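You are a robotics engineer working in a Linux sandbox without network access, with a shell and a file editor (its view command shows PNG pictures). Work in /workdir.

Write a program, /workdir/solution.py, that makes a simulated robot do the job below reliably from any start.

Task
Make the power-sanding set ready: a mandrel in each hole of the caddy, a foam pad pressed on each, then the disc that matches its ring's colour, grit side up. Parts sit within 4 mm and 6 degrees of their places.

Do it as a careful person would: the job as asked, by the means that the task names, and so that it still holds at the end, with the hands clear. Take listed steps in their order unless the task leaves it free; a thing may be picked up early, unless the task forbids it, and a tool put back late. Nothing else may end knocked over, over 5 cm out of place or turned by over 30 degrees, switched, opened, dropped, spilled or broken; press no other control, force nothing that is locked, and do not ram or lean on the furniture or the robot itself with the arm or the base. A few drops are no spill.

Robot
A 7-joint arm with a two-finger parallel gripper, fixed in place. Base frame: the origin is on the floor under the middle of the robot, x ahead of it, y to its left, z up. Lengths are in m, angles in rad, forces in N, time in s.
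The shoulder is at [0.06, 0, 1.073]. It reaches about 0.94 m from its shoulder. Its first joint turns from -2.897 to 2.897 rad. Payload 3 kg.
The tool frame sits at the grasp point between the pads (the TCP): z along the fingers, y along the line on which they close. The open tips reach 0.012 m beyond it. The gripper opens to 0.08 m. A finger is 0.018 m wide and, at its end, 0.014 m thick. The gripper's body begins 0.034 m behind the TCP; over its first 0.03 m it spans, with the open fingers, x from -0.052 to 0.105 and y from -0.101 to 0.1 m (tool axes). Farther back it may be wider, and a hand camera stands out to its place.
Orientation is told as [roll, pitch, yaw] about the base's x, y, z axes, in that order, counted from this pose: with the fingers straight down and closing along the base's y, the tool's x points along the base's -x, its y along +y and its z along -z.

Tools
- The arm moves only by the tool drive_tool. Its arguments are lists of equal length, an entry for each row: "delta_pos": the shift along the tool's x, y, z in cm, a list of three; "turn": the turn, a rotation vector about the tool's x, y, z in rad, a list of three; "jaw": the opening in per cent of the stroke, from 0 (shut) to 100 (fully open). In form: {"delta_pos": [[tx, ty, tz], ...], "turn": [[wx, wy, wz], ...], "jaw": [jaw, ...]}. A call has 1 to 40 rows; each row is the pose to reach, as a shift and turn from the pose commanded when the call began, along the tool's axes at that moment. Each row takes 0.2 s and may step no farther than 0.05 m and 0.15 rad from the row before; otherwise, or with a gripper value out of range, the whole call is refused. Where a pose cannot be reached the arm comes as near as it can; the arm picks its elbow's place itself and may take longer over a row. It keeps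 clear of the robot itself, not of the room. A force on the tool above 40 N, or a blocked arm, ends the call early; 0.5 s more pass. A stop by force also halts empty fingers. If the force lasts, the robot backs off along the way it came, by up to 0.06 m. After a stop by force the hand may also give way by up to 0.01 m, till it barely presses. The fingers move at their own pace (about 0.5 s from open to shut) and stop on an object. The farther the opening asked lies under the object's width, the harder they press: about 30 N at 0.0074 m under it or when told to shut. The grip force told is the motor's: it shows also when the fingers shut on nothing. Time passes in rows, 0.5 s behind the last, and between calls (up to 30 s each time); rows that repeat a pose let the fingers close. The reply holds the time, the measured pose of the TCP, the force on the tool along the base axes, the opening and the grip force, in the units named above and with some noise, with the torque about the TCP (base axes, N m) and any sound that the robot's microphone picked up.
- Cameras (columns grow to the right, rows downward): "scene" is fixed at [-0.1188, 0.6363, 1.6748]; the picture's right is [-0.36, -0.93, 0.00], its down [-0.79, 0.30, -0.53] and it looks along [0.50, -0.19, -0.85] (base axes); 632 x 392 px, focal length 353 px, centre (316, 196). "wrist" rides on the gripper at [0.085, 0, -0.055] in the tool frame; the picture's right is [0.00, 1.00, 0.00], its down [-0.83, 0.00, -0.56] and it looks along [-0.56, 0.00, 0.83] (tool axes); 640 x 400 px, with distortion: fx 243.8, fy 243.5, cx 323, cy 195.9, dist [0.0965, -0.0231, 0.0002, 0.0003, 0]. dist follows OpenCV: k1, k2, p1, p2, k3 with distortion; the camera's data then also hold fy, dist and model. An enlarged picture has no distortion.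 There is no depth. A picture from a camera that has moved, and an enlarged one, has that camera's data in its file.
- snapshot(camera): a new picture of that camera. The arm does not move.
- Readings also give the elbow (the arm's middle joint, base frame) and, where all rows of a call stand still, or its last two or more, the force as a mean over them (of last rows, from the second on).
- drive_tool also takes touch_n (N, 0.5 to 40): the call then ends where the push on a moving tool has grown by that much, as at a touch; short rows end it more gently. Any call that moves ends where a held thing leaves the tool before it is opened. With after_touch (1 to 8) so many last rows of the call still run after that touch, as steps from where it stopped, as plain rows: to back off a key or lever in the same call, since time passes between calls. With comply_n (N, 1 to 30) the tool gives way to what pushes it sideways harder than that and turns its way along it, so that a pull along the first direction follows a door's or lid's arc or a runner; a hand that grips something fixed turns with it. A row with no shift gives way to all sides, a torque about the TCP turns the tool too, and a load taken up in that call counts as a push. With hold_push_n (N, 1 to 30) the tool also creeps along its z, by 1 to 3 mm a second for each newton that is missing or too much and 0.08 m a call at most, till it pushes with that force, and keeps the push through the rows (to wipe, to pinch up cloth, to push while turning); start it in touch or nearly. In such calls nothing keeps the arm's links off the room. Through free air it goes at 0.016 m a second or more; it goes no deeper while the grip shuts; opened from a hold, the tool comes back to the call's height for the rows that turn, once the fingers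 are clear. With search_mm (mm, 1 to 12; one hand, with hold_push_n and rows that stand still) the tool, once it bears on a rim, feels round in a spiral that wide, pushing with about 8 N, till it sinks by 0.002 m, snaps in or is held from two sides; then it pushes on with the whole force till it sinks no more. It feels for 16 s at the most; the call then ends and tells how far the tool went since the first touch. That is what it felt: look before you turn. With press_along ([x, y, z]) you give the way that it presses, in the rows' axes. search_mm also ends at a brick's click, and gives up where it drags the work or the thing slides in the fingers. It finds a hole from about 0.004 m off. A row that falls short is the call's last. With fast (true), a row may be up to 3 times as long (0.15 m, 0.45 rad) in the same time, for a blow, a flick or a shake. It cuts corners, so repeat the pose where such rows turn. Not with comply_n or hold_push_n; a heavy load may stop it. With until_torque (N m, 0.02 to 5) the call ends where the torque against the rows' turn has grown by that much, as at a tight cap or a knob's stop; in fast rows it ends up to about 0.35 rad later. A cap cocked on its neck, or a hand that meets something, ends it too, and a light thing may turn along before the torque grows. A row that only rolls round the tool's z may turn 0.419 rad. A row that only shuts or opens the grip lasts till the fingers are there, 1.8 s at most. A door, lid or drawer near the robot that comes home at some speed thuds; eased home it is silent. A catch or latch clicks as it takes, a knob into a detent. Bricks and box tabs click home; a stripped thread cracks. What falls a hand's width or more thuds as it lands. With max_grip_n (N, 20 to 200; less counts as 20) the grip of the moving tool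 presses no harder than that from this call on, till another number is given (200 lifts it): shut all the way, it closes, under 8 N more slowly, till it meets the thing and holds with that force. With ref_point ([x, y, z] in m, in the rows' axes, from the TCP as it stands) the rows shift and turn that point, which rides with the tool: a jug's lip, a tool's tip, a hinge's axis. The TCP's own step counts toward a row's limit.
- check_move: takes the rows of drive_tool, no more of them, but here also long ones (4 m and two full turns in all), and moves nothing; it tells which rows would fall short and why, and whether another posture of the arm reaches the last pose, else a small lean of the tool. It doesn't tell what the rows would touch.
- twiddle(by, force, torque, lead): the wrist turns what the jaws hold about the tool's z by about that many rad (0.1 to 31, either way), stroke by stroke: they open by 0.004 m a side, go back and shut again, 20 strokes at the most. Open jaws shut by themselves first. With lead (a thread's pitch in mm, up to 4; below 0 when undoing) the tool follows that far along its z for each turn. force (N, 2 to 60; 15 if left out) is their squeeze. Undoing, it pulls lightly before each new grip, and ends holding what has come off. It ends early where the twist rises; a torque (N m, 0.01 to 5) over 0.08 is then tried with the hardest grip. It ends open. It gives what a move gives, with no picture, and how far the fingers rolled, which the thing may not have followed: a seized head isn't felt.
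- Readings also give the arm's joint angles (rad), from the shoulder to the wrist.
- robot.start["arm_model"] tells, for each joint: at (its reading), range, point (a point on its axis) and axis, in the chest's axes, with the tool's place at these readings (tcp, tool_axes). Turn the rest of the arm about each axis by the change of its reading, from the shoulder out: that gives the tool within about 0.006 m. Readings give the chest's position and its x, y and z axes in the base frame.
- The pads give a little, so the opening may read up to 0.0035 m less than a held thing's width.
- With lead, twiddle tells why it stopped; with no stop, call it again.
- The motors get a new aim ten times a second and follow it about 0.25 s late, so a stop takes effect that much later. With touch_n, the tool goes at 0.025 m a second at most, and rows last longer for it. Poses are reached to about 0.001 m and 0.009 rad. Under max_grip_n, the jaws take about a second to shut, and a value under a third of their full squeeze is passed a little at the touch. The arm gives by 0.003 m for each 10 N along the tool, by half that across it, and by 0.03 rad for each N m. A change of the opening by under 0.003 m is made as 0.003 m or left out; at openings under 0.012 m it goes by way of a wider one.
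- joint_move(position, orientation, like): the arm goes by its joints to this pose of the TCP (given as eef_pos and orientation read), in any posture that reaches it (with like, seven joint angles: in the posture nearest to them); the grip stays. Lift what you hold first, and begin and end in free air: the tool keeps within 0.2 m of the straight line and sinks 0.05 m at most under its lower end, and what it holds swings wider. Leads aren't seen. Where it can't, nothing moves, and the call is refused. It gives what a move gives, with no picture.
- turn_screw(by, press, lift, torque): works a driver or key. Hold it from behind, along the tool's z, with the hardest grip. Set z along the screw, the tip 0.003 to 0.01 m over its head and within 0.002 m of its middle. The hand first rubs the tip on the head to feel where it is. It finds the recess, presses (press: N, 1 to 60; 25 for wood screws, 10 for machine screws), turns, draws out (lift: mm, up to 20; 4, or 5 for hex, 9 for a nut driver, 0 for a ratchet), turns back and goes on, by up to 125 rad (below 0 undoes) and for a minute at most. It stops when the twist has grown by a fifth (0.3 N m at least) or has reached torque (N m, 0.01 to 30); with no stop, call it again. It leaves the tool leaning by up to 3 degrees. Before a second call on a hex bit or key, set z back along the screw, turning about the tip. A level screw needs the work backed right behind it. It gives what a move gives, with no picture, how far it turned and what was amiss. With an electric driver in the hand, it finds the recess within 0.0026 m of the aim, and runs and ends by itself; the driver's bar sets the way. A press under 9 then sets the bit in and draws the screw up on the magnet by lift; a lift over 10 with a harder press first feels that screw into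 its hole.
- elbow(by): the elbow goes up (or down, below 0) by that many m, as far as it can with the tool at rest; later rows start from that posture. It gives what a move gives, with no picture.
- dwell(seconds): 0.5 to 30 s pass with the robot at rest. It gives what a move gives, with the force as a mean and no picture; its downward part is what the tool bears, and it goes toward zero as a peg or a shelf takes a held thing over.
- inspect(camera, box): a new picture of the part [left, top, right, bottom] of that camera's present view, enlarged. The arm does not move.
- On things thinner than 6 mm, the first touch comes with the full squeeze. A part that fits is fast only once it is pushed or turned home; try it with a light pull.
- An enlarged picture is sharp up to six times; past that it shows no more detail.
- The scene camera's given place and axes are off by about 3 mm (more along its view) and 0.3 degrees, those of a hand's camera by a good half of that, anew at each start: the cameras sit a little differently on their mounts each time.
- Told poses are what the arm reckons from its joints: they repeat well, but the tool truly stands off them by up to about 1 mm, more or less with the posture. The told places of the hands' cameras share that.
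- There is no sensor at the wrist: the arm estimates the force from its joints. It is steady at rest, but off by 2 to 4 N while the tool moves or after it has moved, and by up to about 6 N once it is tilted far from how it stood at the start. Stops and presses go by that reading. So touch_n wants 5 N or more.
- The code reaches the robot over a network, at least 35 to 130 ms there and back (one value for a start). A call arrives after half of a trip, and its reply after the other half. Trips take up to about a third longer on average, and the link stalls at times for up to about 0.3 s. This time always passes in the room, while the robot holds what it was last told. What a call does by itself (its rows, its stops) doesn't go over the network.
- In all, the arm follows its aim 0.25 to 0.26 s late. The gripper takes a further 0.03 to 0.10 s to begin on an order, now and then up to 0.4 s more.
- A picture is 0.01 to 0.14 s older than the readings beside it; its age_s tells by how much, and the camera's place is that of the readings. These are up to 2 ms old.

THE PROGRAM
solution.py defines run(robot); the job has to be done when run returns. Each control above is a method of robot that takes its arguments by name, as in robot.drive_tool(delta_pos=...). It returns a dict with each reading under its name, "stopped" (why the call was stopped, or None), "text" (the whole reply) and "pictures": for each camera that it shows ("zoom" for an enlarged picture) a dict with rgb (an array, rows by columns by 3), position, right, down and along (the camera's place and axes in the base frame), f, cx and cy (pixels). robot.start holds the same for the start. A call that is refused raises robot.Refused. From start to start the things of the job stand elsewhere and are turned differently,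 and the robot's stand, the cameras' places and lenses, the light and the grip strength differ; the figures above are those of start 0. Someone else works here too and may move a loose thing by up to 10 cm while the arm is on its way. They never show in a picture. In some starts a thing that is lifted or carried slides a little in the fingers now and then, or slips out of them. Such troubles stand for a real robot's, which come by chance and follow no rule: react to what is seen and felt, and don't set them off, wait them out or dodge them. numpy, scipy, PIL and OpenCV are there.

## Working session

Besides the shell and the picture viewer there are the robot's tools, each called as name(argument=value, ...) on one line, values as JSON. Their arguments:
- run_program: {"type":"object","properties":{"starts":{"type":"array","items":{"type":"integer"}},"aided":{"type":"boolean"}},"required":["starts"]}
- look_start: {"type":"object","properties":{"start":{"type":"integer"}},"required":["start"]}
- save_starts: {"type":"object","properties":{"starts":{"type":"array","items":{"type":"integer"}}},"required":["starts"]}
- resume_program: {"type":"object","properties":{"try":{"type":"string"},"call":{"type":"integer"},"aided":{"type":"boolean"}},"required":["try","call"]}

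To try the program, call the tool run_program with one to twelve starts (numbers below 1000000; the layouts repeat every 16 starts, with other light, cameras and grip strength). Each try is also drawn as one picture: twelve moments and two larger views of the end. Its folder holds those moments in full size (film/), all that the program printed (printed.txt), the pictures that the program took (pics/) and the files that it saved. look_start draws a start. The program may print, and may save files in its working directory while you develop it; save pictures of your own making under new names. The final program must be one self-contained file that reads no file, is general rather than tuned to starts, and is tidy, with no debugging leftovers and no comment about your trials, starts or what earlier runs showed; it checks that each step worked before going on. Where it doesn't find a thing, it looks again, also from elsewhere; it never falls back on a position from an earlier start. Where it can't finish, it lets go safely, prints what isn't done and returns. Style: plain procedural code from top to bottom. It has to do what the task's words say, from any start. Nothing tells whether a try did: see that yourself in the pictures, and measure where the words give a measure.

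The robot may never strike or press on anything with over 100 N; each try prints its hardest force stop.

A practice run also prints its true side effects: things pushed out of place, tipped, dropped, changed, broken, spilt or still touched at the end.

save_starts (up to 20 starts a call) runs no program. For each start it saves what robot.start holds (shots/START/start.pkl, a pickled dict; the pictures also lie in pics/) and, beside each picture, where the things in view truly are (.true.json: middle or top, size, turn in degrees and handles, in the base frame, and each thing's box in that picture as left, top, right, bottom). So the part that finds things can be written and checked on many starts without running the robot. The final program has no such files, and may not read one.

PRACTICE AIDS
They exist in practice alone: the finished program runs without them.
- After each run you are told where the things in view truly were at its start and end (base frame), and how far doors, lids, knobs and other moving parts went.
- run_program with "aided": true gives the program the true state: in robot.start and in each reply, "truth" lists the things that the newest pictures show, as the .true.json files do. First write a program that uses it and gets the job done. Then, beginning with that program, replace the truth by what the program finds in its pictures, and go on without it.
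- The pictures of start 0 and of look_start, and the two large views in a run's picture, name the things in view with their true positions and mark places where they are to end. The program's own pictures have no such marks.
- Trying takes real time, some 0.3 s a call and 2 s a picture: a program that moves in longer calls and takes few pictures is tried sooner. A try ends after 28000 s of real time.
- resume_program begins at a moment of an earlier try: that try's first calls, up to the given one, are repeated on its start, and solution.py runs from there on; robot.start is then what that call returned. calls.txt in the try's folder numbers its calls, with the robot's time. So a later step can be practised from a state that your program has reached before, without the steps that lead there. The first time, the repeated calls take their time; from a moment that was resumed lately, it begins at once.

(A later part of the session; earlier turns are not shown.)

```bash
cd /workdir && cat src/c_find.py
```

```text
# ---------------------------------------------------------------- finding things

def block(centre, yaw=0.0, half=(0.0, 0.0), radius=0.0, slope=0.0):
    """Something that stands on the table: a rounded rectangle about centre, which lies in its top."""
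    return Record(centre=np.array(centre), yaw=yaw, half=np.array(half), radius=radius, slope=slope)


def block_around(cells, grid):
    """The smallest rectangular block that holds these cells of a grid, with its x along its length."""
    centre, size, angle = cv2.minAreaRect(np.float32(grid[cells][:, :2]))
    return block([*centre, grid[0, 0, 2]], np.radians(angle + 90 * (size[0] < size[1])), np.sort(size)[::-1] / 2)


def offsets_from(thing, points):
    """How far each point lies beside a block, and how far above it."""
    local = (points - thing.centre) @ turn(thing.yaw * UP)
    x, y = np.abs(local[..., 0]) - thing.half[0], np.abs(local[..., 1]) - thing.half[1]
    beside = np.hypot(np.maximum(x, 0), np.maximum(y, 0)) + np.minimum(np.maximum(x, y), 0) - thing.radius
    return beside, local[..., 2] - thing.slope * local[..., 1]


def gaps_to(thing, points):
    """How far each point stays clear of a block."""
    beside, above = offsets_from(thing, points)
    return np.maximum(beside, above / np.hypot(1, thing.slope))


def blobs(mask, least):
    """The connected pieces of a mask that have at least so many cells."""
    count, labels, stats, _ = cv2.connectedComponentsWithStats(np.uint8(mask))
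    return [labels == label for label in range(1, count) if stats[label, cv2.CC_STAT_AREA] >= least]


def colour_masks(job, view, grid):
    """Sorts the cells of a level grid by the colour that the view shows there, judged against the table's."""
    rgb, seen = from_above(view, grid)
    hue, saturation, value = cv2.split(cv2.cvtColor(rgb, cv2.COLOR_RGB2HSV))
    around = level_grid(np.array([*view.eye[:2], job.table]), 0.5, 0.01)
    rgb, usable = from_above(view, around)
    hsv = cv2.cvtColor(rgb, cv2.COLOR_RGB2HSV)[usable & (gaps_to(caddy_block(job), around) > 0.02)]
    wooden = hsv[(hue_gap(hsv[:, 0], WOOD_HUE) < 12) & (hsv[:, 1] > 0.2) & (hsv[:, 1] < 0.5) & (hsv[:, 2] > 0.2)]
    wood = np.median(wooden, axis=0) if len(wooden) > 20 else (WOOD_HUE, 0.4, 0.5)
    light = value / wood[2]
    masks = {name: (hue_gap(hue, middle) < 18) & (saturation > 0.3) & (light > 0.5) for name, middle in HUES.items()}
    masks["yellow"] &= (hue > wood[0] + 7) & (saturation > 0.5)
    masks["white"] = (saturation < 0.14) & (light > 1.15)
    masks["pale"] = (saturation < 0.16) & (light > 0.9)
    masks["dull"] = (saturation < 0.7 * wood[1]) & (light > 0.7)
    masks["black"] = (saturation < 0.18) & (light < 0.42)
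    masks["dim"] = (saturation < 0.75 * wood[1]) & (light < 0.68) & ((hue_gap(hue, MAT_HUE) > 70) | (saturation < 0.03))
    masks["orange"] = (hue_gap(hue, wood[0]) < 7) & (saturation > wood[1] + 0.1) & (light > 0.6)
    masks["wood"] = (hue_gap(hue, wood[0]) < 12) & (saturation > 0.2) & (light > 0.8)
    masks["mat"] = (hue_gap(hue, MAT_HUE) < 70) & (saturation > 0.03) & (saturation < 0.3) & (np.abs(light - 0.65) < 0.3)
    return {name: mask & seen for name, mask in masks.items()}


def caddy_block(job):
    return block(job.caddy[:3] + turn(job.caddy[3] * UP) @ CADDY_MIDDLE, job.caddy[3], CADDY_HALF)


def ring_samples(views, pose):
    """The red, green and blue that the views show in each of the caddy's rings."""
    circles = hole_places(pose)[:, None] + 0.6 * RING_RADIUS * spokes(UP, 24)
    samples = np.hstack([sample(view.rgb, project(view, circles)) for view in views])
    shown = np.hstack([is_clear(view, project(view, circles)) for view in views])
    return np.array([np.median(ring[seen] if seen.any() else ring, axis=0) for ring, seen in zip(samples, shown)])


def read_rings(views, pose):
    """The names of the rings' colours."""
    hue, saturation, _ = cv2.cvtColor(np.float32([ring_samples(views, pose)]), cv2.COLOR_RGB2HSV)[0].T
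    costs = [hue_gap(hue, middle) + 90 * (saturation < 0.15) for middle in HUES.values()] + [200 * saturation]
    return [COLOURS[index] for index in linear_sum_assignment(np.transpose(costs))[1]]


def read_light(job, view):
    """The gain that evens out the light in an unbalanced view: roughly by the rings, then by the table's wood."""
    gain = RINGS_RGB / ring_samples([view], job.caddy).mean(0)
    grid = level_grid(np.array([*job.caddy[:2], job.table]), 0.5, 0.01)
    rgb, seen = from_above(view, grid)
    hue, saturation, value = cv2.split(cv2.cvtColor(np.float32(rgb * gain), cv2.COLOR_RGB2HSV))
    wooden = (seen & (gaps_to(caddy_block(job), grid - UP) > 0.03) & (rgb.max(2) < 0.97)
              & (hue_gap(hue, WOOD_HUE) < 14) & (np.abs(saturation - 0.39) < 0.17) & (value > 0.3))
    return WOOD_RGB / np.median(rgb[wooden], axis=0) if wooden.sum() > 100 else gain


def vote(job, views, height, colour, rivals):
    """A level grid round the caddy, and the cells that more views show in this colour than in a rival one."""
    grid = level_grid(np.array([*job.caddy[:2], job.table + height]), 0.7, CELL)
    masks = [colour_masks(job, view, grid) for view in views]
    return grid, sum(np.int32(mask[colour]) - sum(mask[rival] for rival in rivals) for mask in masks) > 0


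def find_card(job, views):
    """The instruction card, found by its lower edge, as a sloping block; None if it doesn't show."""
    grid, paper = vote(job, views, 0.0, "pale", ["wood"])
    paper = np.float32(tidy(paper, cv2.MORPH_CLOSE, 2))
    offsets = level_grid(np.zeros(3), 80 * CELL, CELL)
    ahead = azimuth(job.caddy)
    best = (0.5, None, None)
    for yaw in ahead + np.radians(np.arange(-75, 75, 1.5)):
        along, back = np.abs(offsets @ heading(yaw - np.pi / 2)), offsets @ heading(yaw)
        inside = (along < CARD_WIDTH / 2) & (back >= 0) & (back < 0.01)
        outside = (along < CARD_WIDTH / 2 + 0.02) & (np.abs(back) < 0.01) & ~inside
        scores = cv2.filter2D(paper, -1, inside / inside.sum() - 1.5 * outside / outside.sum())
        if scores.max() > best[0]:
            best = (scores.max(), yaw, grid.reshape(-1, 3)[np.argmax(scores)])
    _, yaw, foot = best
    if foot is None:
        return None
    middle = foot + (CARD_LEAN * heading(yaw) + CARD_HEIGHT * UP) / 2
    return block(middle, yaw - np.pi / 2, [CARD_WIDTH / 2 + 0.005, CARD_LEAN / 2], 0.0, CARD_HEIGHT / CARD_LEAN)


def card_corners(card):
    corners = box_corners([*-card.half, 0], [*card.half, 0])
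    corners[:, 2] = card.slope * corners[:, 1]
    return corners @ turn(card.yaw * UP).T + card.centre


def find_rack(grid, wood, tray):
    """The three wooden bars of the mandrels' rack, if a tray holds them."""
    def score(middle):
        return sample(wood, (middle + cells - grid[0, 0])[..., :2] / CELL).mean()

    frame = turn(tray.yaw * UP)
    bars = np.outer([-BAR_PITCH, 0, BAR_PITCH], frame[:, 0])
    cells = bars[:, None] + (level_grid(np.zeros(3), 1, 0.125) * [*BAR_HALF, 0]).reshape(-1, 3) @ frame.T
    middle = max(level_grid(np.array([*tray.centre[:2], grid[0, 0, 2]]), 0.012, 0.002).reshape(-1, 3), key=score)
    return [block(middle + bar, tray.yaw, BAR_HALF) for bar in bars] if score(middle) > 0.45 else []


def find_trays(job, views):
    """Blocks for the trays and for the rack in one of them."""
    grid, mat = vote(job, views, TRAY_HEIGHT, "mat", ["wood"])
    mat = tidy(tidy(mat, cv2.MORPH_OPEN, 2), cv2.MORPH_CLOSE, 0.035 / CELL)
    trays = [block_around(cells, grid) for cells in blobs(mat, 0.015 / CELL ** 2)]
    trays = [block(tray.centre, tray.yaw, tray.half + 0.005) for tray in trays if tray.half[0] < 0.22]
    grid, wood = vote(job, views, BAR_HEIGHT, "wood", ["mat"])
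    return trays + [bar for tray in trays for bar in find_rack(grid, np.float32(wood), tray)]


def find_table(job, views):
    """The table's top, as far as the views show it."""
    grid, wood = vote(job, views, 0.0, "wood", ["black"])
    wood = tidy(tidy(wood, cv2.MORPH_OPEN, 3), cv2.MORPH_CLOSE, 0.03 / CELL)
    return block_around(max(blobs(wood, 1), key=np.sum), grid)


def walls_at(tabletop):
    """Tall blocks at the table's two ends, where a wall or a machine may stand."""
    beyond = (tabletop.half[0] + 1) * heading(tabletop.yaw)
    return [block(tabletop.centre + side * beyond + 2 * UP, tabletop.yaw, [1 + WALL_MARGIN, 2]) for side in (-1, 1)]


def inside_table(job, points):
    """How far points lie within the table's edges."""
    return -offsets_from(job.tabletop, points)[0]


def nearest_hue(hue, hues):
    return min(hues, key=lambda colour: hue_gap(hue, hues[colour]))


def face_colour(view, part):
    """The colour of the face that a part turns to the camera."""
    hue, saturation, value = median_colour(view, middle_of(part) + 0.016 * spokes(part.axis, 24))
    if value >= 0.15 and not is_grey(hue, saturation):
        return nearest_hue(hue, {**HUES, "orange": WOOD_HUE})
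    if value > (0.42 if part.kind == "mandrel" else 0.28):
        return "white"
    return "mat" if hue_gap(hue, MAT_HUE) < 55 and saturation > 0.03 else "black"


def shows_back(view, part):
    """Whether a pad or a disc turns its back, which is pale, to the camera."""
    return part.kind != "mandrel" and part.axis @ unit(view.eye - part.top) < -0.35


def colour_shown(view, part):
    return "white" if shows_back(view, part) else part.colour


def fit_resting(job, views, part):
    """Fits a loose part, and marks the fit down if it sinks into the table, floats, or doesn't show the part's colour."""
    covers = [thing for thing in [*job.trays, caddy_block(job)]
              if thing.centre[2] > job.table + 0.02 and gaps_to(thing, middle_of(part)) < 0.05]
    fit, view = fit_part([Record(**{**vars(view), "covers": covers}) for view in views], part), views[-1]
    face = middle_of(fit) + np.linspace(0.004, 0.022, 4)[:, None, None] * spokes(fit.axis, 16)
    face = sample(view.rgb, project(view, face))
    if (fit.kind == "pad" and abs(fit.axis[2]) < 0.5 and abs(fit.axis @ unit(view.eye - fit.top)) > 0.35
            and shows_back(view, fit) == (has_colour(face, "orange").mean() > 0.5)):
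        vars(fit).update(vars(part_at("pad", middle_of(fit), -fit.axis)))
    points, doubt = part_points(fit), 0.025 * np.linalg.norm(view.eye - fit.top)
    itself = [other for other in job.loose if other.kind == part.kind and np.linalg.norm(other.top - part.top) < 0.03]
    afloat = min(gaps_to(thing, points).min() for thing in obstacles(job, itself)) - 0.012
    sunk = job.table - points[:, 2].min()
    fit.colour = part.colour
    filled = has_colour(face, colour_shown(view, fit)).mean()
    fit.share -= 15 * max(sunk - doubt, afloat - doubt, 0) + max(0.7 - filled, 0)
    fit.top = at_height(view, fit.top, fit.top[2] + max(sunk, 0))
    fit.whole = is_clear(view, project(view, points)[None]).mean() > 0.9
    fit.trust = fit.share - np.linalg.norm(view.eye - fit.top) + 0.3 * fit.whole
    return fit


def measure_part(job, views, part):
    """Fits a part from where it is believed to be; if that fits badly, searches all postures and those that look alike."""
    def fit_from(middle, axis):
        return fit_resting(job, views, Record(**vars(part_at(part.kind, middle, side * axis)), colour=part.colour))

    view, best = views[-1], fit_resting(job, views, part)
    if best.share > 0.85:
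        return best
    side = -1 if shows_back(view, part) else 1
    guesses = search_part(view, part.kind, colour_shown(view, part), middle_of(part), job.table + np.array([0.003, 0.085]))
    found = sorted((fit_from(middle_of(guess), guess.axis) for guess in guesses), key=lambda fit: -fit.share)[:2]
    middle = middle_of(found[0])
    upright = [fit_from(at_height(view, middle, job.table + REST_HEIGHT[part.kind]), UP), fit_from(middle, UP)]
    for fit in found[:]:
        axis, sight = side * fit.axis, unit(view.eye - middle_of(fit))
        mirrored = 2 * (axis @ sight) * sight - axis
        found += [fit_from(middle_of(fit), twin) for twin in [mirrored, -mirrored, -axis][:3 if part.kind == "mandrel" else 1]]
    for fit in upright:
        if fit.share > best.share + 0.04:
            best = fit
    fit = best_fit(found)
    return fit if fit.share > best.share + max(0.04, 0.25 * np.linalg.norm(view.eye - middle) - 0.02) else best


def is_wanted(job, colour):
    """Whether a face of this colour may belong to a part that is not yet in its place; a white one may be any part's back."""
    kind = KIND_OF[colour]
    stacks = [job.stacks[job.rings.index(colour)]] if colour in HUES else job.stacks
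    return any(len(stack) <= KINDS.index(kind) for stack in stacks)


def patches(mask, grid, narrowest):
    """The middles of a mask's patches that may be parts. A slim patch must also be as long as a part is wide."""
    mask = tidy(mask, cv2.MORPH_CLOSE, 1)
    depth = cv2.GaussianBlur(cv2.distanceTransform(np.uint8(mask), cv2.DIST_L2, 5), (0, 0), 1.5) * SEARCH_STEP
    if narrowest < SLIM:
        blocks = [block_around(cells, grid) for cells in blobs(mask, 50) if depth[cells].max() > narrowest]
        return [patch.centre for patch in blocks if 0.02 < patch.half[0] < 0.032]
    return grid[(depth == cv2.dilate(depth, disk(10))) & (depth > narrowest) & (depth < 0.04)]


def stacked_parts(job):
    return [part for stack in job.stacks for part in stack]


def behind(view, grid, clouds):
    """The cells of a grid that a view shows behind any of these clouds of points."""
    view = Record(**{**vars(view), "clear": np.ones_like(view.clear)})
    for points in clouds:
        hide(view, points)
    return ~is_clear(view, project(view, grid))


def accounted_for(job, view, grid, colour):
    """The cells in which a view shows a ring of this colour, or a part of this colour that is in its place."""
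    cells = behind(view, grid, [part_points(part) for part in stacked_parts(job) if part.colour == colour])
    if colour in job.rings:
        ring = hole_places(job.caddy)[job.rings.index(colour)] + (RING_RADIUS + 0.002) * AROUND
        cells |= behind(view, grid, [ring]) & ~behind(view, grid, map(part_points, stacked_parts(job)))
    return cells


def spot_parts(job, view, centre, half):
    """The parts that a view shows within a square about centre."""
    grid = level_grid(np.array([*centre[:2], job.table + 0.025]), half, SEARCH_STEP)
    masks = colour_masks(job, view, grid)
    parts = []
    for sign, colour, narrowest in SIGNS + FAINT_SIGNS * (job.sought == "disc"):
        if not is_wanted(job, colour):
            continue
        kind, slim = KIND_OF[colour], narrowest < SLIM
        for point in patches(masks[sign] & ~accounted_for(job, view, grid, colour), grid, narrowest):
            taken = any(np.linalg.norm(at_height(view, middle_of(other), point[2]) - point) < 0.025 for other in parts)
            if taken or inside_table(job, point) < -0.03 or (slim and gaps_to(caddy_block(job), point) < 0.02):
                continue
            part = part_at(kind, at_height(view, point, job.table + REST_HEIGHT[kind]), UP)
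            part.colour = colour
            part = measure_part(job, [view], part)
            if (part.share > (0.75 if slim else 0.6) and face_colour(view, part) == colour_shown(view, part)
                    and inside_table(job, at_height(view, middle_of(part), job.table)) > 0.01
                    and middle_of(part)[2] - job.table < 0.11 and all(gaps_to(wall, part.top) > 0 for wall in job.walls)
                    and all(np.linalg.norm(middle_of(part) - middle_of(other)) > 0.02 for other in parts)):
                parts.append(part)
    return parts
```

```bash
cd /workdir && cat src/d_move.py
```

```text
# ---------------------------------------------------------------- the hand and the room it needs

def hand_boxes(opening):
    """Boxes round the hand in the tool's frame, each with the spacing of its sample points: fingers first."""
    boxes = []
    for side in (-1, 1):
        inner = side * opening / 2
        boxes += [([-FINGER_HALF, inner, -0.008], [FINGER_HALF, inner + side * 0.014, FINGER_END], 0.007),
                  ([-0.012, inner, -0.034], [0.012, inner + side * 0.028, -0.008], 0.01)]
    return boxes + [([-0.054, -0.105, -0.11], [0.035, 0.105, -0.032], 0.02),
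                    ([0.035, -0.028, -0.11], [0.11, 0.028, -0.031], 0.02),
                    ([-0.075, -0.1, -0.26], [0.075, 0.1, -0.11], 0.05)]


def hand_points(opening):
    points = []
    for low, high, spacing in hand_boxes(opening):
        lines = [np.linspace(a, b, int(np.ceil(abs(b - a) / spacing)) + 1) for a, b in zip(low, high)]
        cloud = np.stack(np.meshgrid(*lines), -1).reshape(-1, 3)
        points.append(cloud[(np.isclose(cloud, low) | np.isclose(cloud, high)).any(1)])
    return np.vstack(points)


def fingertips(job):
    """Points along the inner edges of the fingers' ends, in the tool's frame."""
    half = job.reading["gripper_width"] / 2
    return np.array([[x, y, FINGER_END] for x in np.linspace(-FINGER_HALF, FINGER_HALF, 7) for y in (-half, half)])


def part_block(part):
    points = part_points(part)
    centre = (points.min(0) + points.max(0)) / 2
    return block([*centre[:2], points[:, 2].max()], radius=np.linalg.norm((points - centre)[:, :2], axis=1).max())


def obstacles(job, spare=()):
    """All that stands on the table, as blocks, but for the parts to spare."""
    parts = [part for part in job.loose if part.share > 0.7 and is_wanted(job, part.colour)] + stacked_parts(job)
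    blocks = [block([0, 0, job.table], half=[2, 2]), *job.trays]
    if job.caddy is not None:
        blocks.append(caddy_block(job))
    blocks += [part_block(part) for part in parts if not any(part is other for other in spare)]
    if job.card:
        blocks.append(block(job.card.centre + 0.015 * UP, job.card.yaw, job.card.half, 0.005, job.card.slope))
    return blocks


def clearances(blocks, opening, poses):
    """The gap between the hand and each block, for each pose of the hand: [block, pose]."""
    positions, axes = map(np.array, zip(*poses))
    cloud = np.einsum("pij,nj->pni", axes, hand_points(opening)) + positions[:, None]
    near = [thing for thing in blocks if gaps_to(thing, positions).min() < 0.3]
    return np.array([gaps_to(thing, cloud).min(1) for thing in near] + [np.ones(len(positions))])


def stretch_of(position, axes):
    """How far the wrist is from the shoulder with the tool at this pose."""
    wrist = position - 0.207 * axes[:, 2] - SHOULDER
    return np.hypot(wrist @ axes[:, 2], np.linalg.norm(np.cross(wrist, axes[:, 2])) - 0.088)


def coordinates(position, axes):
    """A pose as its position, its tilt and its yaw, which is counted within the wrist's range."""
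    tilt = swing(-axes[:, 2])
    level = turn(-tilt) @ axes @ DOWN
    middle = azimuth(position) + WRIST_MIDDLE
    yaw = middle + (np.arctan2(level[1, 0], level[0, 0]) - middle + np.pi) % (2 * np.pi) - np.pi
    return np.array([*position, *tilt, yaw])


def pose_at(values):
    return values[:3], turn(values[3:6]) @ turn(values[6] * UP) @ DOWN


def rotation_between(axes, other):
    return Rotation.from_matrix(axes.T @ other).as_rotvec()


def leaning(point, lean):
    """A grip: an upright thing with its top at this point of the tool's frame, the hand leaning against it."""
    return Record(top=np.array(point, float), axis=np.array([-np.sin(lean), 0.0, -np.cos(lean)]))


def best_pose(job, grip, top, axis, opening, blocks, prefer=None):
    """The hand's best pose that brings a grip onto top and axis, of all turns about that axis; None if none is."""
    upright = turn(-swing(DOWN @ grip.axis)) @ DOWN
    prefer = coordinates(job.position, job.axes)[6] - azimuth(job.position) if prefer is None else prefer
    options = []
    for spin in np.radians(np.arange(0, 360, 7.5)):
        axes = turn(swing(axis)) @ turn(spin * UP) @ upright
        position = top - axes @ grip.top
        yaw = coordinates(position, axes)[6] - azimuth(position)
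        stretch = stretch_of(position, axes)
        failed = any(np.linalg.norm(position - other.position) < 0.03
                     and np.linalg.norm(rotation_between(axes, other.axes)) < 0.3 for other in job.out_of_reach)
        if REACH[0] < stretch < REACH[1] and abs(yaw - WRIST_MIDDLE) < WRIST_RANGE and axes[2, 2] < -0.4 and not failed:
            wrist_bend = 1.5 * (stretch - 0.15) - np.arcsin(axes[:, 2] @ heading(azimuth(position)))
            cost = (np.exp((stretch - REACH[1]) / 0.005) + 3 * max(0.2 - wrist_bend, 0) + 0.08 * abs(yaw - prefer)
                    + 0.02 * (yaw - WRIST_MIDDLE) ** 2 + 8 * axes[2, 1] ** 2)
            options.append(Record(position=position, axes=axes, cost=cost))
    if not options:
        return None
    gaps = clearances(blocks + job.walls, opening, [(option.position, option.axes) for option in options])
    for option, crowding, gap in zip(options, 2 * np.exp(-np.maximum(gaps, -0.03) / 0.003).sum(0), gaps.min(0)):
        option.cost, option.gap = option.cost + crowding, gap
    best = min(options, key=lambda option: option.cost)
    return best if best.gap > -0.003 else None


# ---------------------------------------------------------------- moving

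def note(job, reply):
    job.reading = reply
    job.position = np.array(reply["eef_pos"], float)
    job.axes = Rotation.from_euler("xyz", reply["orientation"]).as_matrix() @ DOWN


def rows_to(job, poses):
    turns = [np.zeros(3)]
    for _, axes in poses:
        short = rotation_between(job.axes, axes)
        turns.append(min(short, short - 2 * np.pi * unit(short + 1e-9), key=lambda way: np.linalg.norm(way - turns[-1])))
    return dict(delta_pos=[(100 * (position - job.position) @ job.axes).tolist() for position, _ in poses],
                turn=np.array(turns[1:]).tolist(), jaw=[100 * job.jaw / STROKE] * len(poses))


def drive(job, poses, **options):
    """Runs the tool through these poses. Returns whether it went all the way."""
    for first in range(0, len(poses), 20):
        batch = poses[first:first + 20]
        note(job, job.robot.drive_tool(**rows_to(job, batch), **options))
        if job.reading["stopped"] or np.linalg.norm(job.position - batch[-1][0]) > 0.015:
            return False
    return True


def steps_through(stations, step):
    """Coordinates that lead on from the first station through the others, and rest at the last."""
    steps = []
    for start, end in zip(stations, stations[1:]):
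        change = np.abs(end - start)
        count = int(np.ceil(max(np.linalg.norm(change[:3]) / step, (np.linalg.norm(change[3:6]) + change[6]) / 0.115)))
        steps += list(np.linspace(start, end, count + 1)[1:])
    return np.array([*steps, stations[-1]])


def move(job, position, axes=None, step=0.04, **options):
    """Goes straight to a pose."""
    stations = [coordinates(job.position, job.axes), coordinates(position, job.axes if axes is None else axes)]
    return drive(job, [pose_at(values) for values in steps_through(stations, step)], **options)


def stay(job, rows=3, **options):
    """Keeps the pose that is commanded, for the jaws to move or for a steady reading of the force."""
    drive(job, [(job.position, job.axes)] * rows, **options)
    return np.array(job.reading.get("mean force", job.reading["force"]))


def set_jaw(job, *openings):
    """Takes the jaws through these openings, with the hand at rest."""
    job.jaw = openings[-1]
    rows = rows_to(job, [(job.position, job.axes)] * (len(openings) + 3))
    rows["jaw"][:len(openings)] = [100 * float(opening) / STROKE for opening in openings]
    note(job, job.robot.drive_tool(**rows))


def way_to(job, position, axes, radius):
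    """Poses that lead to a pose, drawn in to a radius about the shoulder and lifted over what stands on the way.

    A part is carried low, so that it falls only a little way if it slips.
    """
    stations = np.repeat([coordinates(job.position, job.axes), coordinates(position, axes)], 2, axis=0)
    for station in stations[1:3]:
        station[:2] += (SHOULDER[:2] - station[:2]) * max(0, 1 - radius / np.linalg.norm(station[:2] - SHOULDER[:2]))
    way = np.vstack([stations[0], steps_through(stations, 0.035)])
    points, floor = hand_points(job.jaw), job.table + 0.06
    if job.held:
        way[:-1, 2] = stations[:, 2].min()
        points = np.vstack([points, part_points(job.held)])
        floor = floor if job.held.kind == "mandrel" else job.table + 0.025
    cloud = np.array([points @ frame.T + place for place, frame in map(pose_at, way)])
    needed = np.zeros(len(way))
    for thing in [*obstacles(job), block(floor * UP, half=[2, 2])]:
        beside, above = offsets_from(thing, cloud)
        lifts = np.where(beside < MARGIN, MARGIN * np.hypot(1, thing.slope) - above, -1).max(1)
        needed = np.maximum(needed, way[:, 2] + lifts)
    heights = np.maximum(way[:, 2], maximum_filter1d(needed, 3))
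    way[:, 2] = np.minimum(np.maximum.accumulate(heights), np.maximum.accumulate(heights[::-1])[::-1])
    return [pose_at(values) for values in steps_through([stations[0], *way], 0.045)]


def can_reach(job, poses):
    return "would fall short" not in job.robot.check_move(**rows_to(job, poses[::-(len(poses) // 40 + 1)][::-1]))


def high_pose(job, direction, radius=0.56, lean=-0.22):
    """A pose high over the table, above everything on it."""
    position = np.array([*(SHOULDER + radius * heading(direction))[:2], job.table + 0.39])
    return position, turn(direction * UP) @ DOWN @ turn([0, -lean, 0])


def mend_posture(job):
    """If the empty arm has wound itself up, unwinds it high over the table. Returns whether it did."""
    direction, joints = azimuth(job.position), job.reading["joint angles"]
    slack = np.abs(np.transpose(job.robot.start["arm_model"]["range"]) - joints).min()
    if job.held or (abs(joints[0] - direction) < 1.2 and abs(joints[4]) < 1.8 and slack > 0.1):
        return False
    position, axes = high_pose(job, direction)
    if not drive(job, way_to(job, position, axes, 0.56)):
        move(job, job.position + 0.03 * UP, turn(-swing(-job.axes[:, 2])) @ job.axes)
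        move(job, np.array([*job.position[:2], position[2]]))
    try:
        note(job, job.robot.joint_move(position=position.tolist(), like=[direction, 0.2, 0.0, 1.6, 0.0, 1.5, 0.0],
                                       orientation=Rotation.from_matrix(axes @ DOWN).as_euler("xyz").tolist()))
    except job.robot.Refused:
        return False
    return True


def travel(job, position, axes, goal=None):
    """Goes to a pose, or as near above it as is clear, if the arm can then go on to the goal.

    Returns whether the hand got there.
    """
    goal = goal or Record(position=position, axes=axes)
    for _ in range(2):
        ways = [way_to(job, position, axes, radius) for radius in (1.0, 0.7, 0.55)]
        for way in sorted(ways, key=lambda way: len(way) + 100 * max(place[2] for place, _ in way)):
            if clearances(job.walls, job.jaw, way).min() > -WALL_MARGIN / 2 and can_reach(job, [*way, (goal.position, goal.axes)]):
                return drive(job, way)
        if not mend_posture(job):
            break
    job.out_of_reach.append(goal)
    return False


# ---------------------------------------------------------------- looking

def hand_camera(job):
    """The hand's camera as it stands now, without a picture."""
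    return Record(**{**vars(job.camera), "eye": job.position + job.axes @ job.camera.eye, "axes": job.camera.axes @ job.axes.T})


def look(job, point=None, size=0.048):
    """A picture from the hand's camera, enlarged round a point if one is given, with the fingers masked."""
    if point is None:
        reply = job.robot.snapshot(camera="wrist")
    else:
        camera = hand_camera(job)
        limit = np.array(camera.clear.shape[::-1])
        pixels = project(camera, point + size * spokes(unit(camera.eye - point), 12))
        low = np.clip(pixels.min(0), 0, limit - 60)
        reply = job.robot.inspect(camera="wrist", box=np.int32([*low, *np.clip(pixels.max(0), low + 60, limit)]).tolist())
    picture = reply["pictures"]["wrist" if point is None else "zoom"]
    job.axes = Rotation.from_matrix(camera_axes(picture).T @ job.camera.axes).as_matrix()
    job.position = picture["position"] - job.axes @ job.camera.eye
    view = make_view(picture, job.gain, job.mount)
    for low, high, _ in hand_boxes(job.reading["gripper_width"])[:4]:
        hide(view, box_corners(low, high) @ job.axes.T + job.position)
    if job.card and point is None:
        hide(view, card_corners(job.card))
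    return view


def without(view, parts):
    """A view with these parts masked."""
    view = Record(**{**vars(view), "clear": view.clear.copy()})
    for part in parts:
        hide(view, part_points(part))
    return view


def in_hand(job):
    """The held part, in the base frame, as a list: empty if there is none."""
    held = job.held
    return [Record(kind=held.kind, top=job.position + job.axes @ held.top, axis=job.axes @ held.axis)] if held else []


def look_from(job, point, distance, lean=0.0, prefer=None, axis=UP):
    """Brings the hand's camera over a point, with the point well clear of the fingers in its picture."""
    ray = np.array([-np.sin(0.42), 0.0, np.cos(0.42)])
    for more in (0.0, 0.05, 0.1, 0.16):
        for change in (0.0, -0.3, 0.3, -0.6):
            grip = leaning(job.camera.eye + (distance + more) * ray, lean + change)
            pose = best_pose(job, grip, point, axis, job.jaw, obstacles(job), prefer)
            if pose and pose.gap > 0.008 and travel(job, pose.position, pose.axes):
                return True
    return False
```

```bash
cd /workdir && sed -n 1,350p src/e_job.py
```

```text
# ---------------------------------------------------------------- getting to know the table

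def overview(job, direction, radius=0.56, lean=-0.22):
    mend_posture(job)
    travel(job, *high_pose(job, direction, radius, lean))
    return look(job)


def locate_caddy(job):
    """The caddy's rough pose from the fixed camera; if the arm hides it, from a look round with the hand too. Or None."""
    for direction in (None, 0.7, 0.0, 1.3, 0.35, 1.0, -0.35):
        views = [] if direction is None else [overview(job, direction, 0.42, 0.0)]
        for view in [*views, make_view(job.robot.snapshot(camera="scene")["pictures"]["scene"])]:
            pose, share = search_caddy(view, SHOULDER + [0.4, 0.1, 0.0], 0.75, np.arange(0.66, 0.92, 0.03))
            if share > 0.7:
                return pose
    return None


def set_caddy(job, pose):
    job.caddy, job.table = pose, pose[2] - CADDY_HEIGHT


def follow_caddy(job, view):
    """Checks the caddy's place, and follows it with what stands on it if it has moved. Returns whether it was seen."""
    view = without(view, in_hand(job))

    def fit(pose):
        stacked = [Record(kind=kind, top=top_at(place, kind), axis=UP)
                   for place, stack in zip(hole_places(pose), job.stacks) for kind in KINDS[:len(stack)]]
        return fit_caddy([without(view, stacked)], pose, 0.005, 0.001)

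    pose, share = fit(job.caddy)
    if share < 0.7:
        pose, share = fit(search_caddy(view, job.caddy, 0.3, [job.caddy[2]])[0])
    if share < 0.7:
        return False
    pose[2:] = job.caddy[2], job.caddy[3] + (pose[3] - job.caddy[3] + np.pi / 2) % np.pi - np.pi / 2
    shifts = hole_places(pose) - hole_places(job.caddy)
    if np.linalg.norm(shifts, axis=1).max() > 0.002:
        job.caddy = pose
        for shift, stack in zip(shifts, job.stacks):
            for part in stack:
                part.top = part.top + shift
    return True


def is_stacked(job, view, part):
    """Whether a part that a view shows is one of those that are already in their places."""
    return any(np.linalg.norm(at_height(view, middle_of(part), middle_of(other)[2]) - middle_of(other)) < 0.008
               for other in stacked_parts(job) if other.kind == part.kind)


def take_stock(job, view, centre, half):
    """Brings the list of loose parts up to date with what a view shows."""
    for part in spot_parts(job, view, centre, half):
        middle = middle_of(part)
        near = [other for other in job.loose if np.linalg.norm(middle_of(other) - middle) < 0.035]
        if is_stacked(job, view, part) or (part.colour == "white" and any(shows_back(view, other) for other in near)):
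            continue
        same = next((other for other in near if other.kind == part.kind), None)
        if same is None:
            job.loose.append(part)
            continue
        moved = part.whole and part.share > 0.8 and np.linalg.norm((middle_of(same) - middle)[:2]) > 0.02
        if moved or part.trust > same.trust:
            vars(same).update(vars(part))


def survey(job):
    """Looks over the whole table, from other places each time, and lists the trays and the loose parts anew."""
    rounds, index = divmod(job.surveys, len(STATIONS))
    job.surveys += 1
    ahead = azimuth(job.caddy) + (0.0, 0.15, -0.15)[rounds % 3]
    views = [overview(job, ahead + direction, radius, lean) for direction, radius, lean in STATIONS[index]]
    follow_caddy(job, views[0])
    if job.tabletop is None:
        job.tabletop, job.trays = find_table(job, views), find_trays(job, views)
        job.walls = walls_at(job.tabletop)
    job.loose = []
    for view in views:
        take_stock(job, view, view.eye, 0.4)


def look_round(job, point):
    """Looks for loose parts about a point, from nearby and from three sides."""
    mend_posture(job)
    for prefer in (-1.0, 0.9, 2.8):
        if look_from(job, np.array([*point[:2], job.caddy[2]]), 0.24, -0.15, prefer):
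            take_stock(job, look(job), point, 0.25)


def study_table(job):
    """Finds the caddy, the colours of its rings, the card and the camera's true place. Returns whether it could."""
    pose = locate_caddy(job)
    if pose is None:
        return False
    set_caddy(job, pose)
    move(job, np.array([*job.position[:2], max(job.position[2], job.table + 0.36)]))
    ahead, job.gain = azimuth(pose), 1.0
    view = overview(job, ahead, np.clip(np.linalg.norm((pose[:3] - SHOULDER)[:2]), 0.42, 0.56))
    pose, share = search_caddy(view, pose, 0.3, pose[2] + np.array([-0.03, 0.0, 0.03]))
    if share < 0.7:
        return False
    set_caddy(job, pose)
    job.gain = read_light(job, view)
    views = [look(job)]
    for direction, radius in ((0.0, 0.62), (0.0, 0.7), (0.45, 0.62), (-0.45, 0.62)):
        views.append(overview(job, ahead + direction, radius))
        job.card = find_card(job, views)
        if job.card:
            break

    views = []
    for yaw, lean in ((-1.2, 0.0), (0.0, 0.25), (0.0, -0.45), (1.4, 0.0), (2.8, 0.0)):
        look_from(job, pose[:3], 0.25, lean, yaw)
        views.append(look(job))
    pose, mount, share = fit_mount(views, pose)
    if share < 0.8:
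        return False
    if read_rings(views, pose).index("red") > 2:
        pose[3] += np.pi
    set_caddy(job, pose)
    job.mount, job.rings = mount, read_rings(views, pose)
    return True


def forget(job, part):
    job.loose = [other for other in job.loose if other is not part]


# ---------------------------------------------------------------- picking up

def grip_for(kind, lean, style):
    """Where a part sits in the leaning hand: at one of four depths, or flat with the fingertips above its underside."""
    if style != "flat":
        grip = leaning([0, 0, {"deep": GRIP_DEPTH[kind], "medium": 0.007, "shallow": 0.01, "tip": 0.018}[style]], lean)
        depth = THICKNESS[kind] / 2
    else:
        grip = leaning([0.004 * np.sign(lean) if kind == "disc" else 0, 0, 0.008], lean)
        depth = (THICKNESS[kind] - (0.0022 if kind == "pad" else 0.001)
                 - (FINGER_END - grip.top[2]) * np.cos(lean) - (FINGER_HALF - abs(grip.top[0])) * abs(np.sin(lean)))
    return Record(kind=kind, top=grip.top + depth * grip.axis, axis=grip.axis, jaw=GRIP[kind])


def turned_over(grip):
    return Record(**vars(part_at(grip.kind, middle_of(grip), -grip.axis)), jaw=grip.jaw)


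def shank_grip(lean):
    """Where an overturned mandrel sits in the leaning hand that holds it by its shank."""
    axis = -leaning(np.zeros(3), lean).axis
    return Record(kind="mandrel", top=GRIP_DEPTH["shank"] * axis, axis=axis, jaw=GRIP["shank"])


def is_raised(job, part):
    """Whether a disc lies level on one of the posts in its tray."""
    return part.kind == "disc" and angle_between(part.axis, UP) < 0.45 and 0.018 < part.top[2] - job.table < 0.03


def grips_for(job, part):
    """The grips that suit the way in which a part rests, each with its cost, the cheapest first."""
    tilt = angle_between(part.axis, UP)
    if 0.45 < tilt < np.pi - 0.45:
        styles, leans = {"deep": 0.0, "shallow": 0.5}, [*LEANS, *STEEP_LEANS]
    elif tilt < 0.45 and part.kind == "mandrel":
        styles, leans = {"deep": 0.0, "medium": 0.4, "flat": 2.0}, LEANS
    elif is_raised(job, part):
        styles, leans = {"deep": 0.0, "flat": 0.5}, LEANS
    else:
        styles, leans = {"flat": 0.0}, LEANS
    grips = [(grip_for(part.kind, lean, style), toll) for style, toll in styles.items() for lean in leans]
    if 0.7 < tilt < np.pi - 0.7:
        grips += [(grip_for(part.kind, lean, "tip"), 3.0) for lean in STEEP_LEANS]
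    if tilt > 1:
        grips += [(turned_over(grip), toll) for grip, toll in grips]
    if tilt > 1.8 and part.kind == "mandrel":
        grips += [(shank_grip(lean), -2.0) for lean in leans]
    for grip, toll in grips:
        grip.cost = 1.5 * angle_between(grip.axis, -UP) ** 2 + toll + 4 * (tilt > 2.7 and grip.axis[0] < -0.01)
    return sorted((grip for grip, _ in grips if part_points(grip)[:, 2].min() > -0.031), key=lambda grip: grip.cost)


def top_at(place, kind):
    """Where the top of a part belongs over the hole at this place."""
    return place + sum(RISE[other] for other in KINDS[:KINDS.index(kind) + 1]) * UP


def seat_of(job, hole):
    """Where the top of the next part at a hole belongs."""
    stack = job.stacks[hole]
    return (stack[-1].top if stack else hole_places(job.caddy)[hole]) + RISE[KINDS[len(stack)]] * UP


def holes_for(job, part):
    """The holes that are ready for this part, the farthest first."""
    holes = [hole for hole, stack in enumerate(job.stacks)
             if len(stack) == KINDS.index(part.kind) and (part.kind != "disc" or job.rings[hole] == part.colour)]
    return sorted(holes, key=lambda hole: -np.linalg.norm(seat_of(job, hole) - SHOULDER))


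def plan_placing(job, part, grip):
    """The best pose, with its hole, in which the hand can seat a part that it holds in this grip; or None."""
    poses = []
    for hole in holes_for(job, part):
        pose = best_pose(job, grip, seat_of(job, hole), UP, RELEASE, obstacles(job, [part, *job.stacks[hole]]))
        if pose:
            pose.hole, pose.cost = hole, pose.cost + job.misses[hole]
            poses.append(pose)
            if pose.cost < 0.4:
                break
    return min(poses, key=lambda pose: pose.cost, default=None)


def plan_grasp(job, part):
    """The best pose in which to take a part: if possible one that lets it be seated without a new grip. Or None."""
    best = None
    for opening, toll in ((OPEN, 0.0), (RELEASE, 2.5)):
        for grip in grips_for(job, part):
            if best and toll + grip.cost > best.cost:
                break
            grasp = best_pose(job, grip, part.top, part.axis, opening, obstacles(job, [part]))
            if grasp is None or (best and toll + grip.cost + grasp.cost > best.cost):
                continue
            placing = plan_placing(job, part, grip)
            grasp.grip, grasp.opening = grip, opening
            grasp.cost += toll + grip.cost + (placing.cost if placing else 8)
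            if best is None or grasp.cost < best.cost:
                best = grasp
    return best


def remeasure(job, part, views):
    """Measures a loose part anew, by the last two views if they agree. Returns whether it is still there."""
    fit = measure_part(job, views[-2:], part)
    if fit.share < 0.75 and len(views) > 1:
        fit = best_fit([fit, measure_part(job, views[-1:], part)])
    if fit.share < 0.6 or is_stacked(job, views[-1], fit):
        forget(job, part)
        if part.share > 0.8:
            job.lost.append(part)
        return False
    vars(part).update(vars(fit))
    return True


def identify(job, part):
    """Tells by its rim whether what looks like the white disc is a pad or a disc that lies on its back, and notes it so."""
    look_from(job, middle_of(part), 0.14, 0.4, axis=part.axis)
    view = look(job, middle_of(part))
    if not remeasure(job, part, [view]) or angle_between(part.axis, unit(view.eye - part.top)) < 0.45:
        return
    fits = []
    for kind in ("disc", "pad"):
        back = view.eye + (part.top - view.eye) * PROFILE[kind][0][0] / PROFILE["disc"][0][0]
        fits.append(fit_part([view], Record(kind=kind, top=back - THICKNESS[kind] * part.axis, axis=-part.axis)))
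    fit = best_fit(fits)
    around = PROFILE[fit.kind][0][0] * spokes(fit.axis, 72)
    rim = fit.top + around[np.argsort(around @ (fit.top - view.eye))[:16]]
    front, middle, back = (median_colour(view, rim - depth * fit.axis) for depth in (0.0008, 0.0022, 0.0042))
    if middle[1] > 0.45:
        vars(part).update(vars(fit), colour="orange" if fit.kind == "pad" else nearest_hue(middle[0], HUES))
    elif fit.kind == "disc" and back[2] < front[2]:
        vars(part).update(vars(fit))


def aligned(job, grip, top, axis):
    """The pose nearest to the hand's present one that brings a grip onto top and axis."""
    now = job.axes @ grip.axis
    side = np.cross(now, axis)
    axes = turn(side * angle_between(now, axis) / max(np.linalg.norm(side), 1e-9)) @ job.axes
    return top - axes @ grip.top, axes


def grasp_holds(job, part, grasp):
    """Whether a planned grasp still suits the part as it was last measured."""
    position, axes = aligned(job, grasp.grip, part.top, part.axis)
    gap = clearances(obstacles(job, [part]), grasp.opening, [(position, axes)]).min()
    return (np.linalg.norm(position - grasp.position) < 0.02 and np.linalg.norm(rotation_between(axes, grasp.axes)) < 0.15
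            and gap > min(grasp.gap, 0.002) - 0.002 and stretch_of(position, axes) < REACH[1] + 0.002)


def reach_for(job, part, views):
    """Brings the open fingers round a loose part, measuring it on the way down. Returns the grip, or None."""
    for _ in range(5):
        grasp = plan_grasp(job, part)
        if grasp is None:
            return None
        job.jaw = grasp.opening
        if not travel(job, grasp.position + 0.05 * UP - 0.05 * grasp.axes[:, 2], grasp.axes, grasp):
            continue
        for height in (0.03, 0.0):
            views.append(look(job, middle_of(part)))
            if not remeasure(job, part, views):
                return None
            if not grasp_holds(job, part, grasp):
                break
            position, axes = aligned(job, grasp.grip, part.top, part.axis)
            move(job, position + height * UP, axes, touch_n=8)
        else:
            seen = fit_part([look(job, middle_of(part))], part, 0.004, (0.004, 0.004, 0.001, 0.03, 0.03))
            if seen.share > 0.5 and np.linalg.norm(job.position - position) < 0.004:
                move(job, position + (seen.top - part.top) * [1, 1, 0], axes)
                return grasp.grip
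            if seen.share > 0.5:
                job.out_of_reach.append(grasp)
            move(job, job.position + 0.06 * UP)
    return None


def is_holding(job):
    return job.reading["gripper_force"] > 2


def measure_held(job):
    """Measures how the part sits in the fingers. Returns whether it is still held."""
    part = in_hand(job)[0]
    view = look(job, middle_of(part), 0.038)
    part = in_hand(job)[0]
    across, width, spread = job.axes[:, 1], None, (0.0005, 0.0005, 0.003, 0.06, 0.03)
    if part.kind != "disc" and job.jaw > GRIP["shank"]:
        width = job.reading["gripper_width"] + 0.0004 + 2e-5 * job.reading["gripper_force"]
        spread = (0.0006, 0.0005, 0.003, 0.05 if part.kind == "mandrel" else 0.01, 0.02)
    starts = [part_at(part.kind, middle_of(part), turn(roll * np.cross(across, part.axis)) @ part.axis)
              for roll in ((0, -0.06, 0.06) if part.kind == "mandrel" else (0,))]
    best = best_fit(fit_part([view], start, 0.003, spread, across, width) for start in starts)
    if best.share < 0.85:
        stay(job, 2)
        aside = np.cross(across, unit(part.top - view.eye))
        for shift, tilt in [(shift, tilt) for tilt in (0, -0.2, 0.2, -0.45, 0.45) for shift in (0, -0.003, 0.003)]:
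            start = part_at(part.kind, middle_of(part) + shift * aside, turn(tilt * across) @ part.axis)
            fit = fit_part([view], start, 0.004, (0.002, 0.0005, 0.004, spread[3], 0.1), across, width)
            if fit.share > best.share + 0.06:
                best = fit
    if best.share > 0.45:
        job.held.top, job.held.axis = (best.top - job.position) @ job.axes, best.axis @ job.axes
    return is_holding(job)


def draw_out(job):
    """If the held part reaches under a mandrel's head, draws it out sideways, so that it won't lift the mandrel."""
    def is_free(shift):
        return all(gaps_to(head, points + shift).min() > 0 for head in heads)

    heads = [block(stack[0].top - THICKNESS["mandrel"] * UP, radius=0.027) for stack in job.stacks if stack]
    points, stacks = part_points(in_hand(job)[0]), [part_block(part) for part in stacked_parts(job)]
    if is_free(0.0):
        return
```

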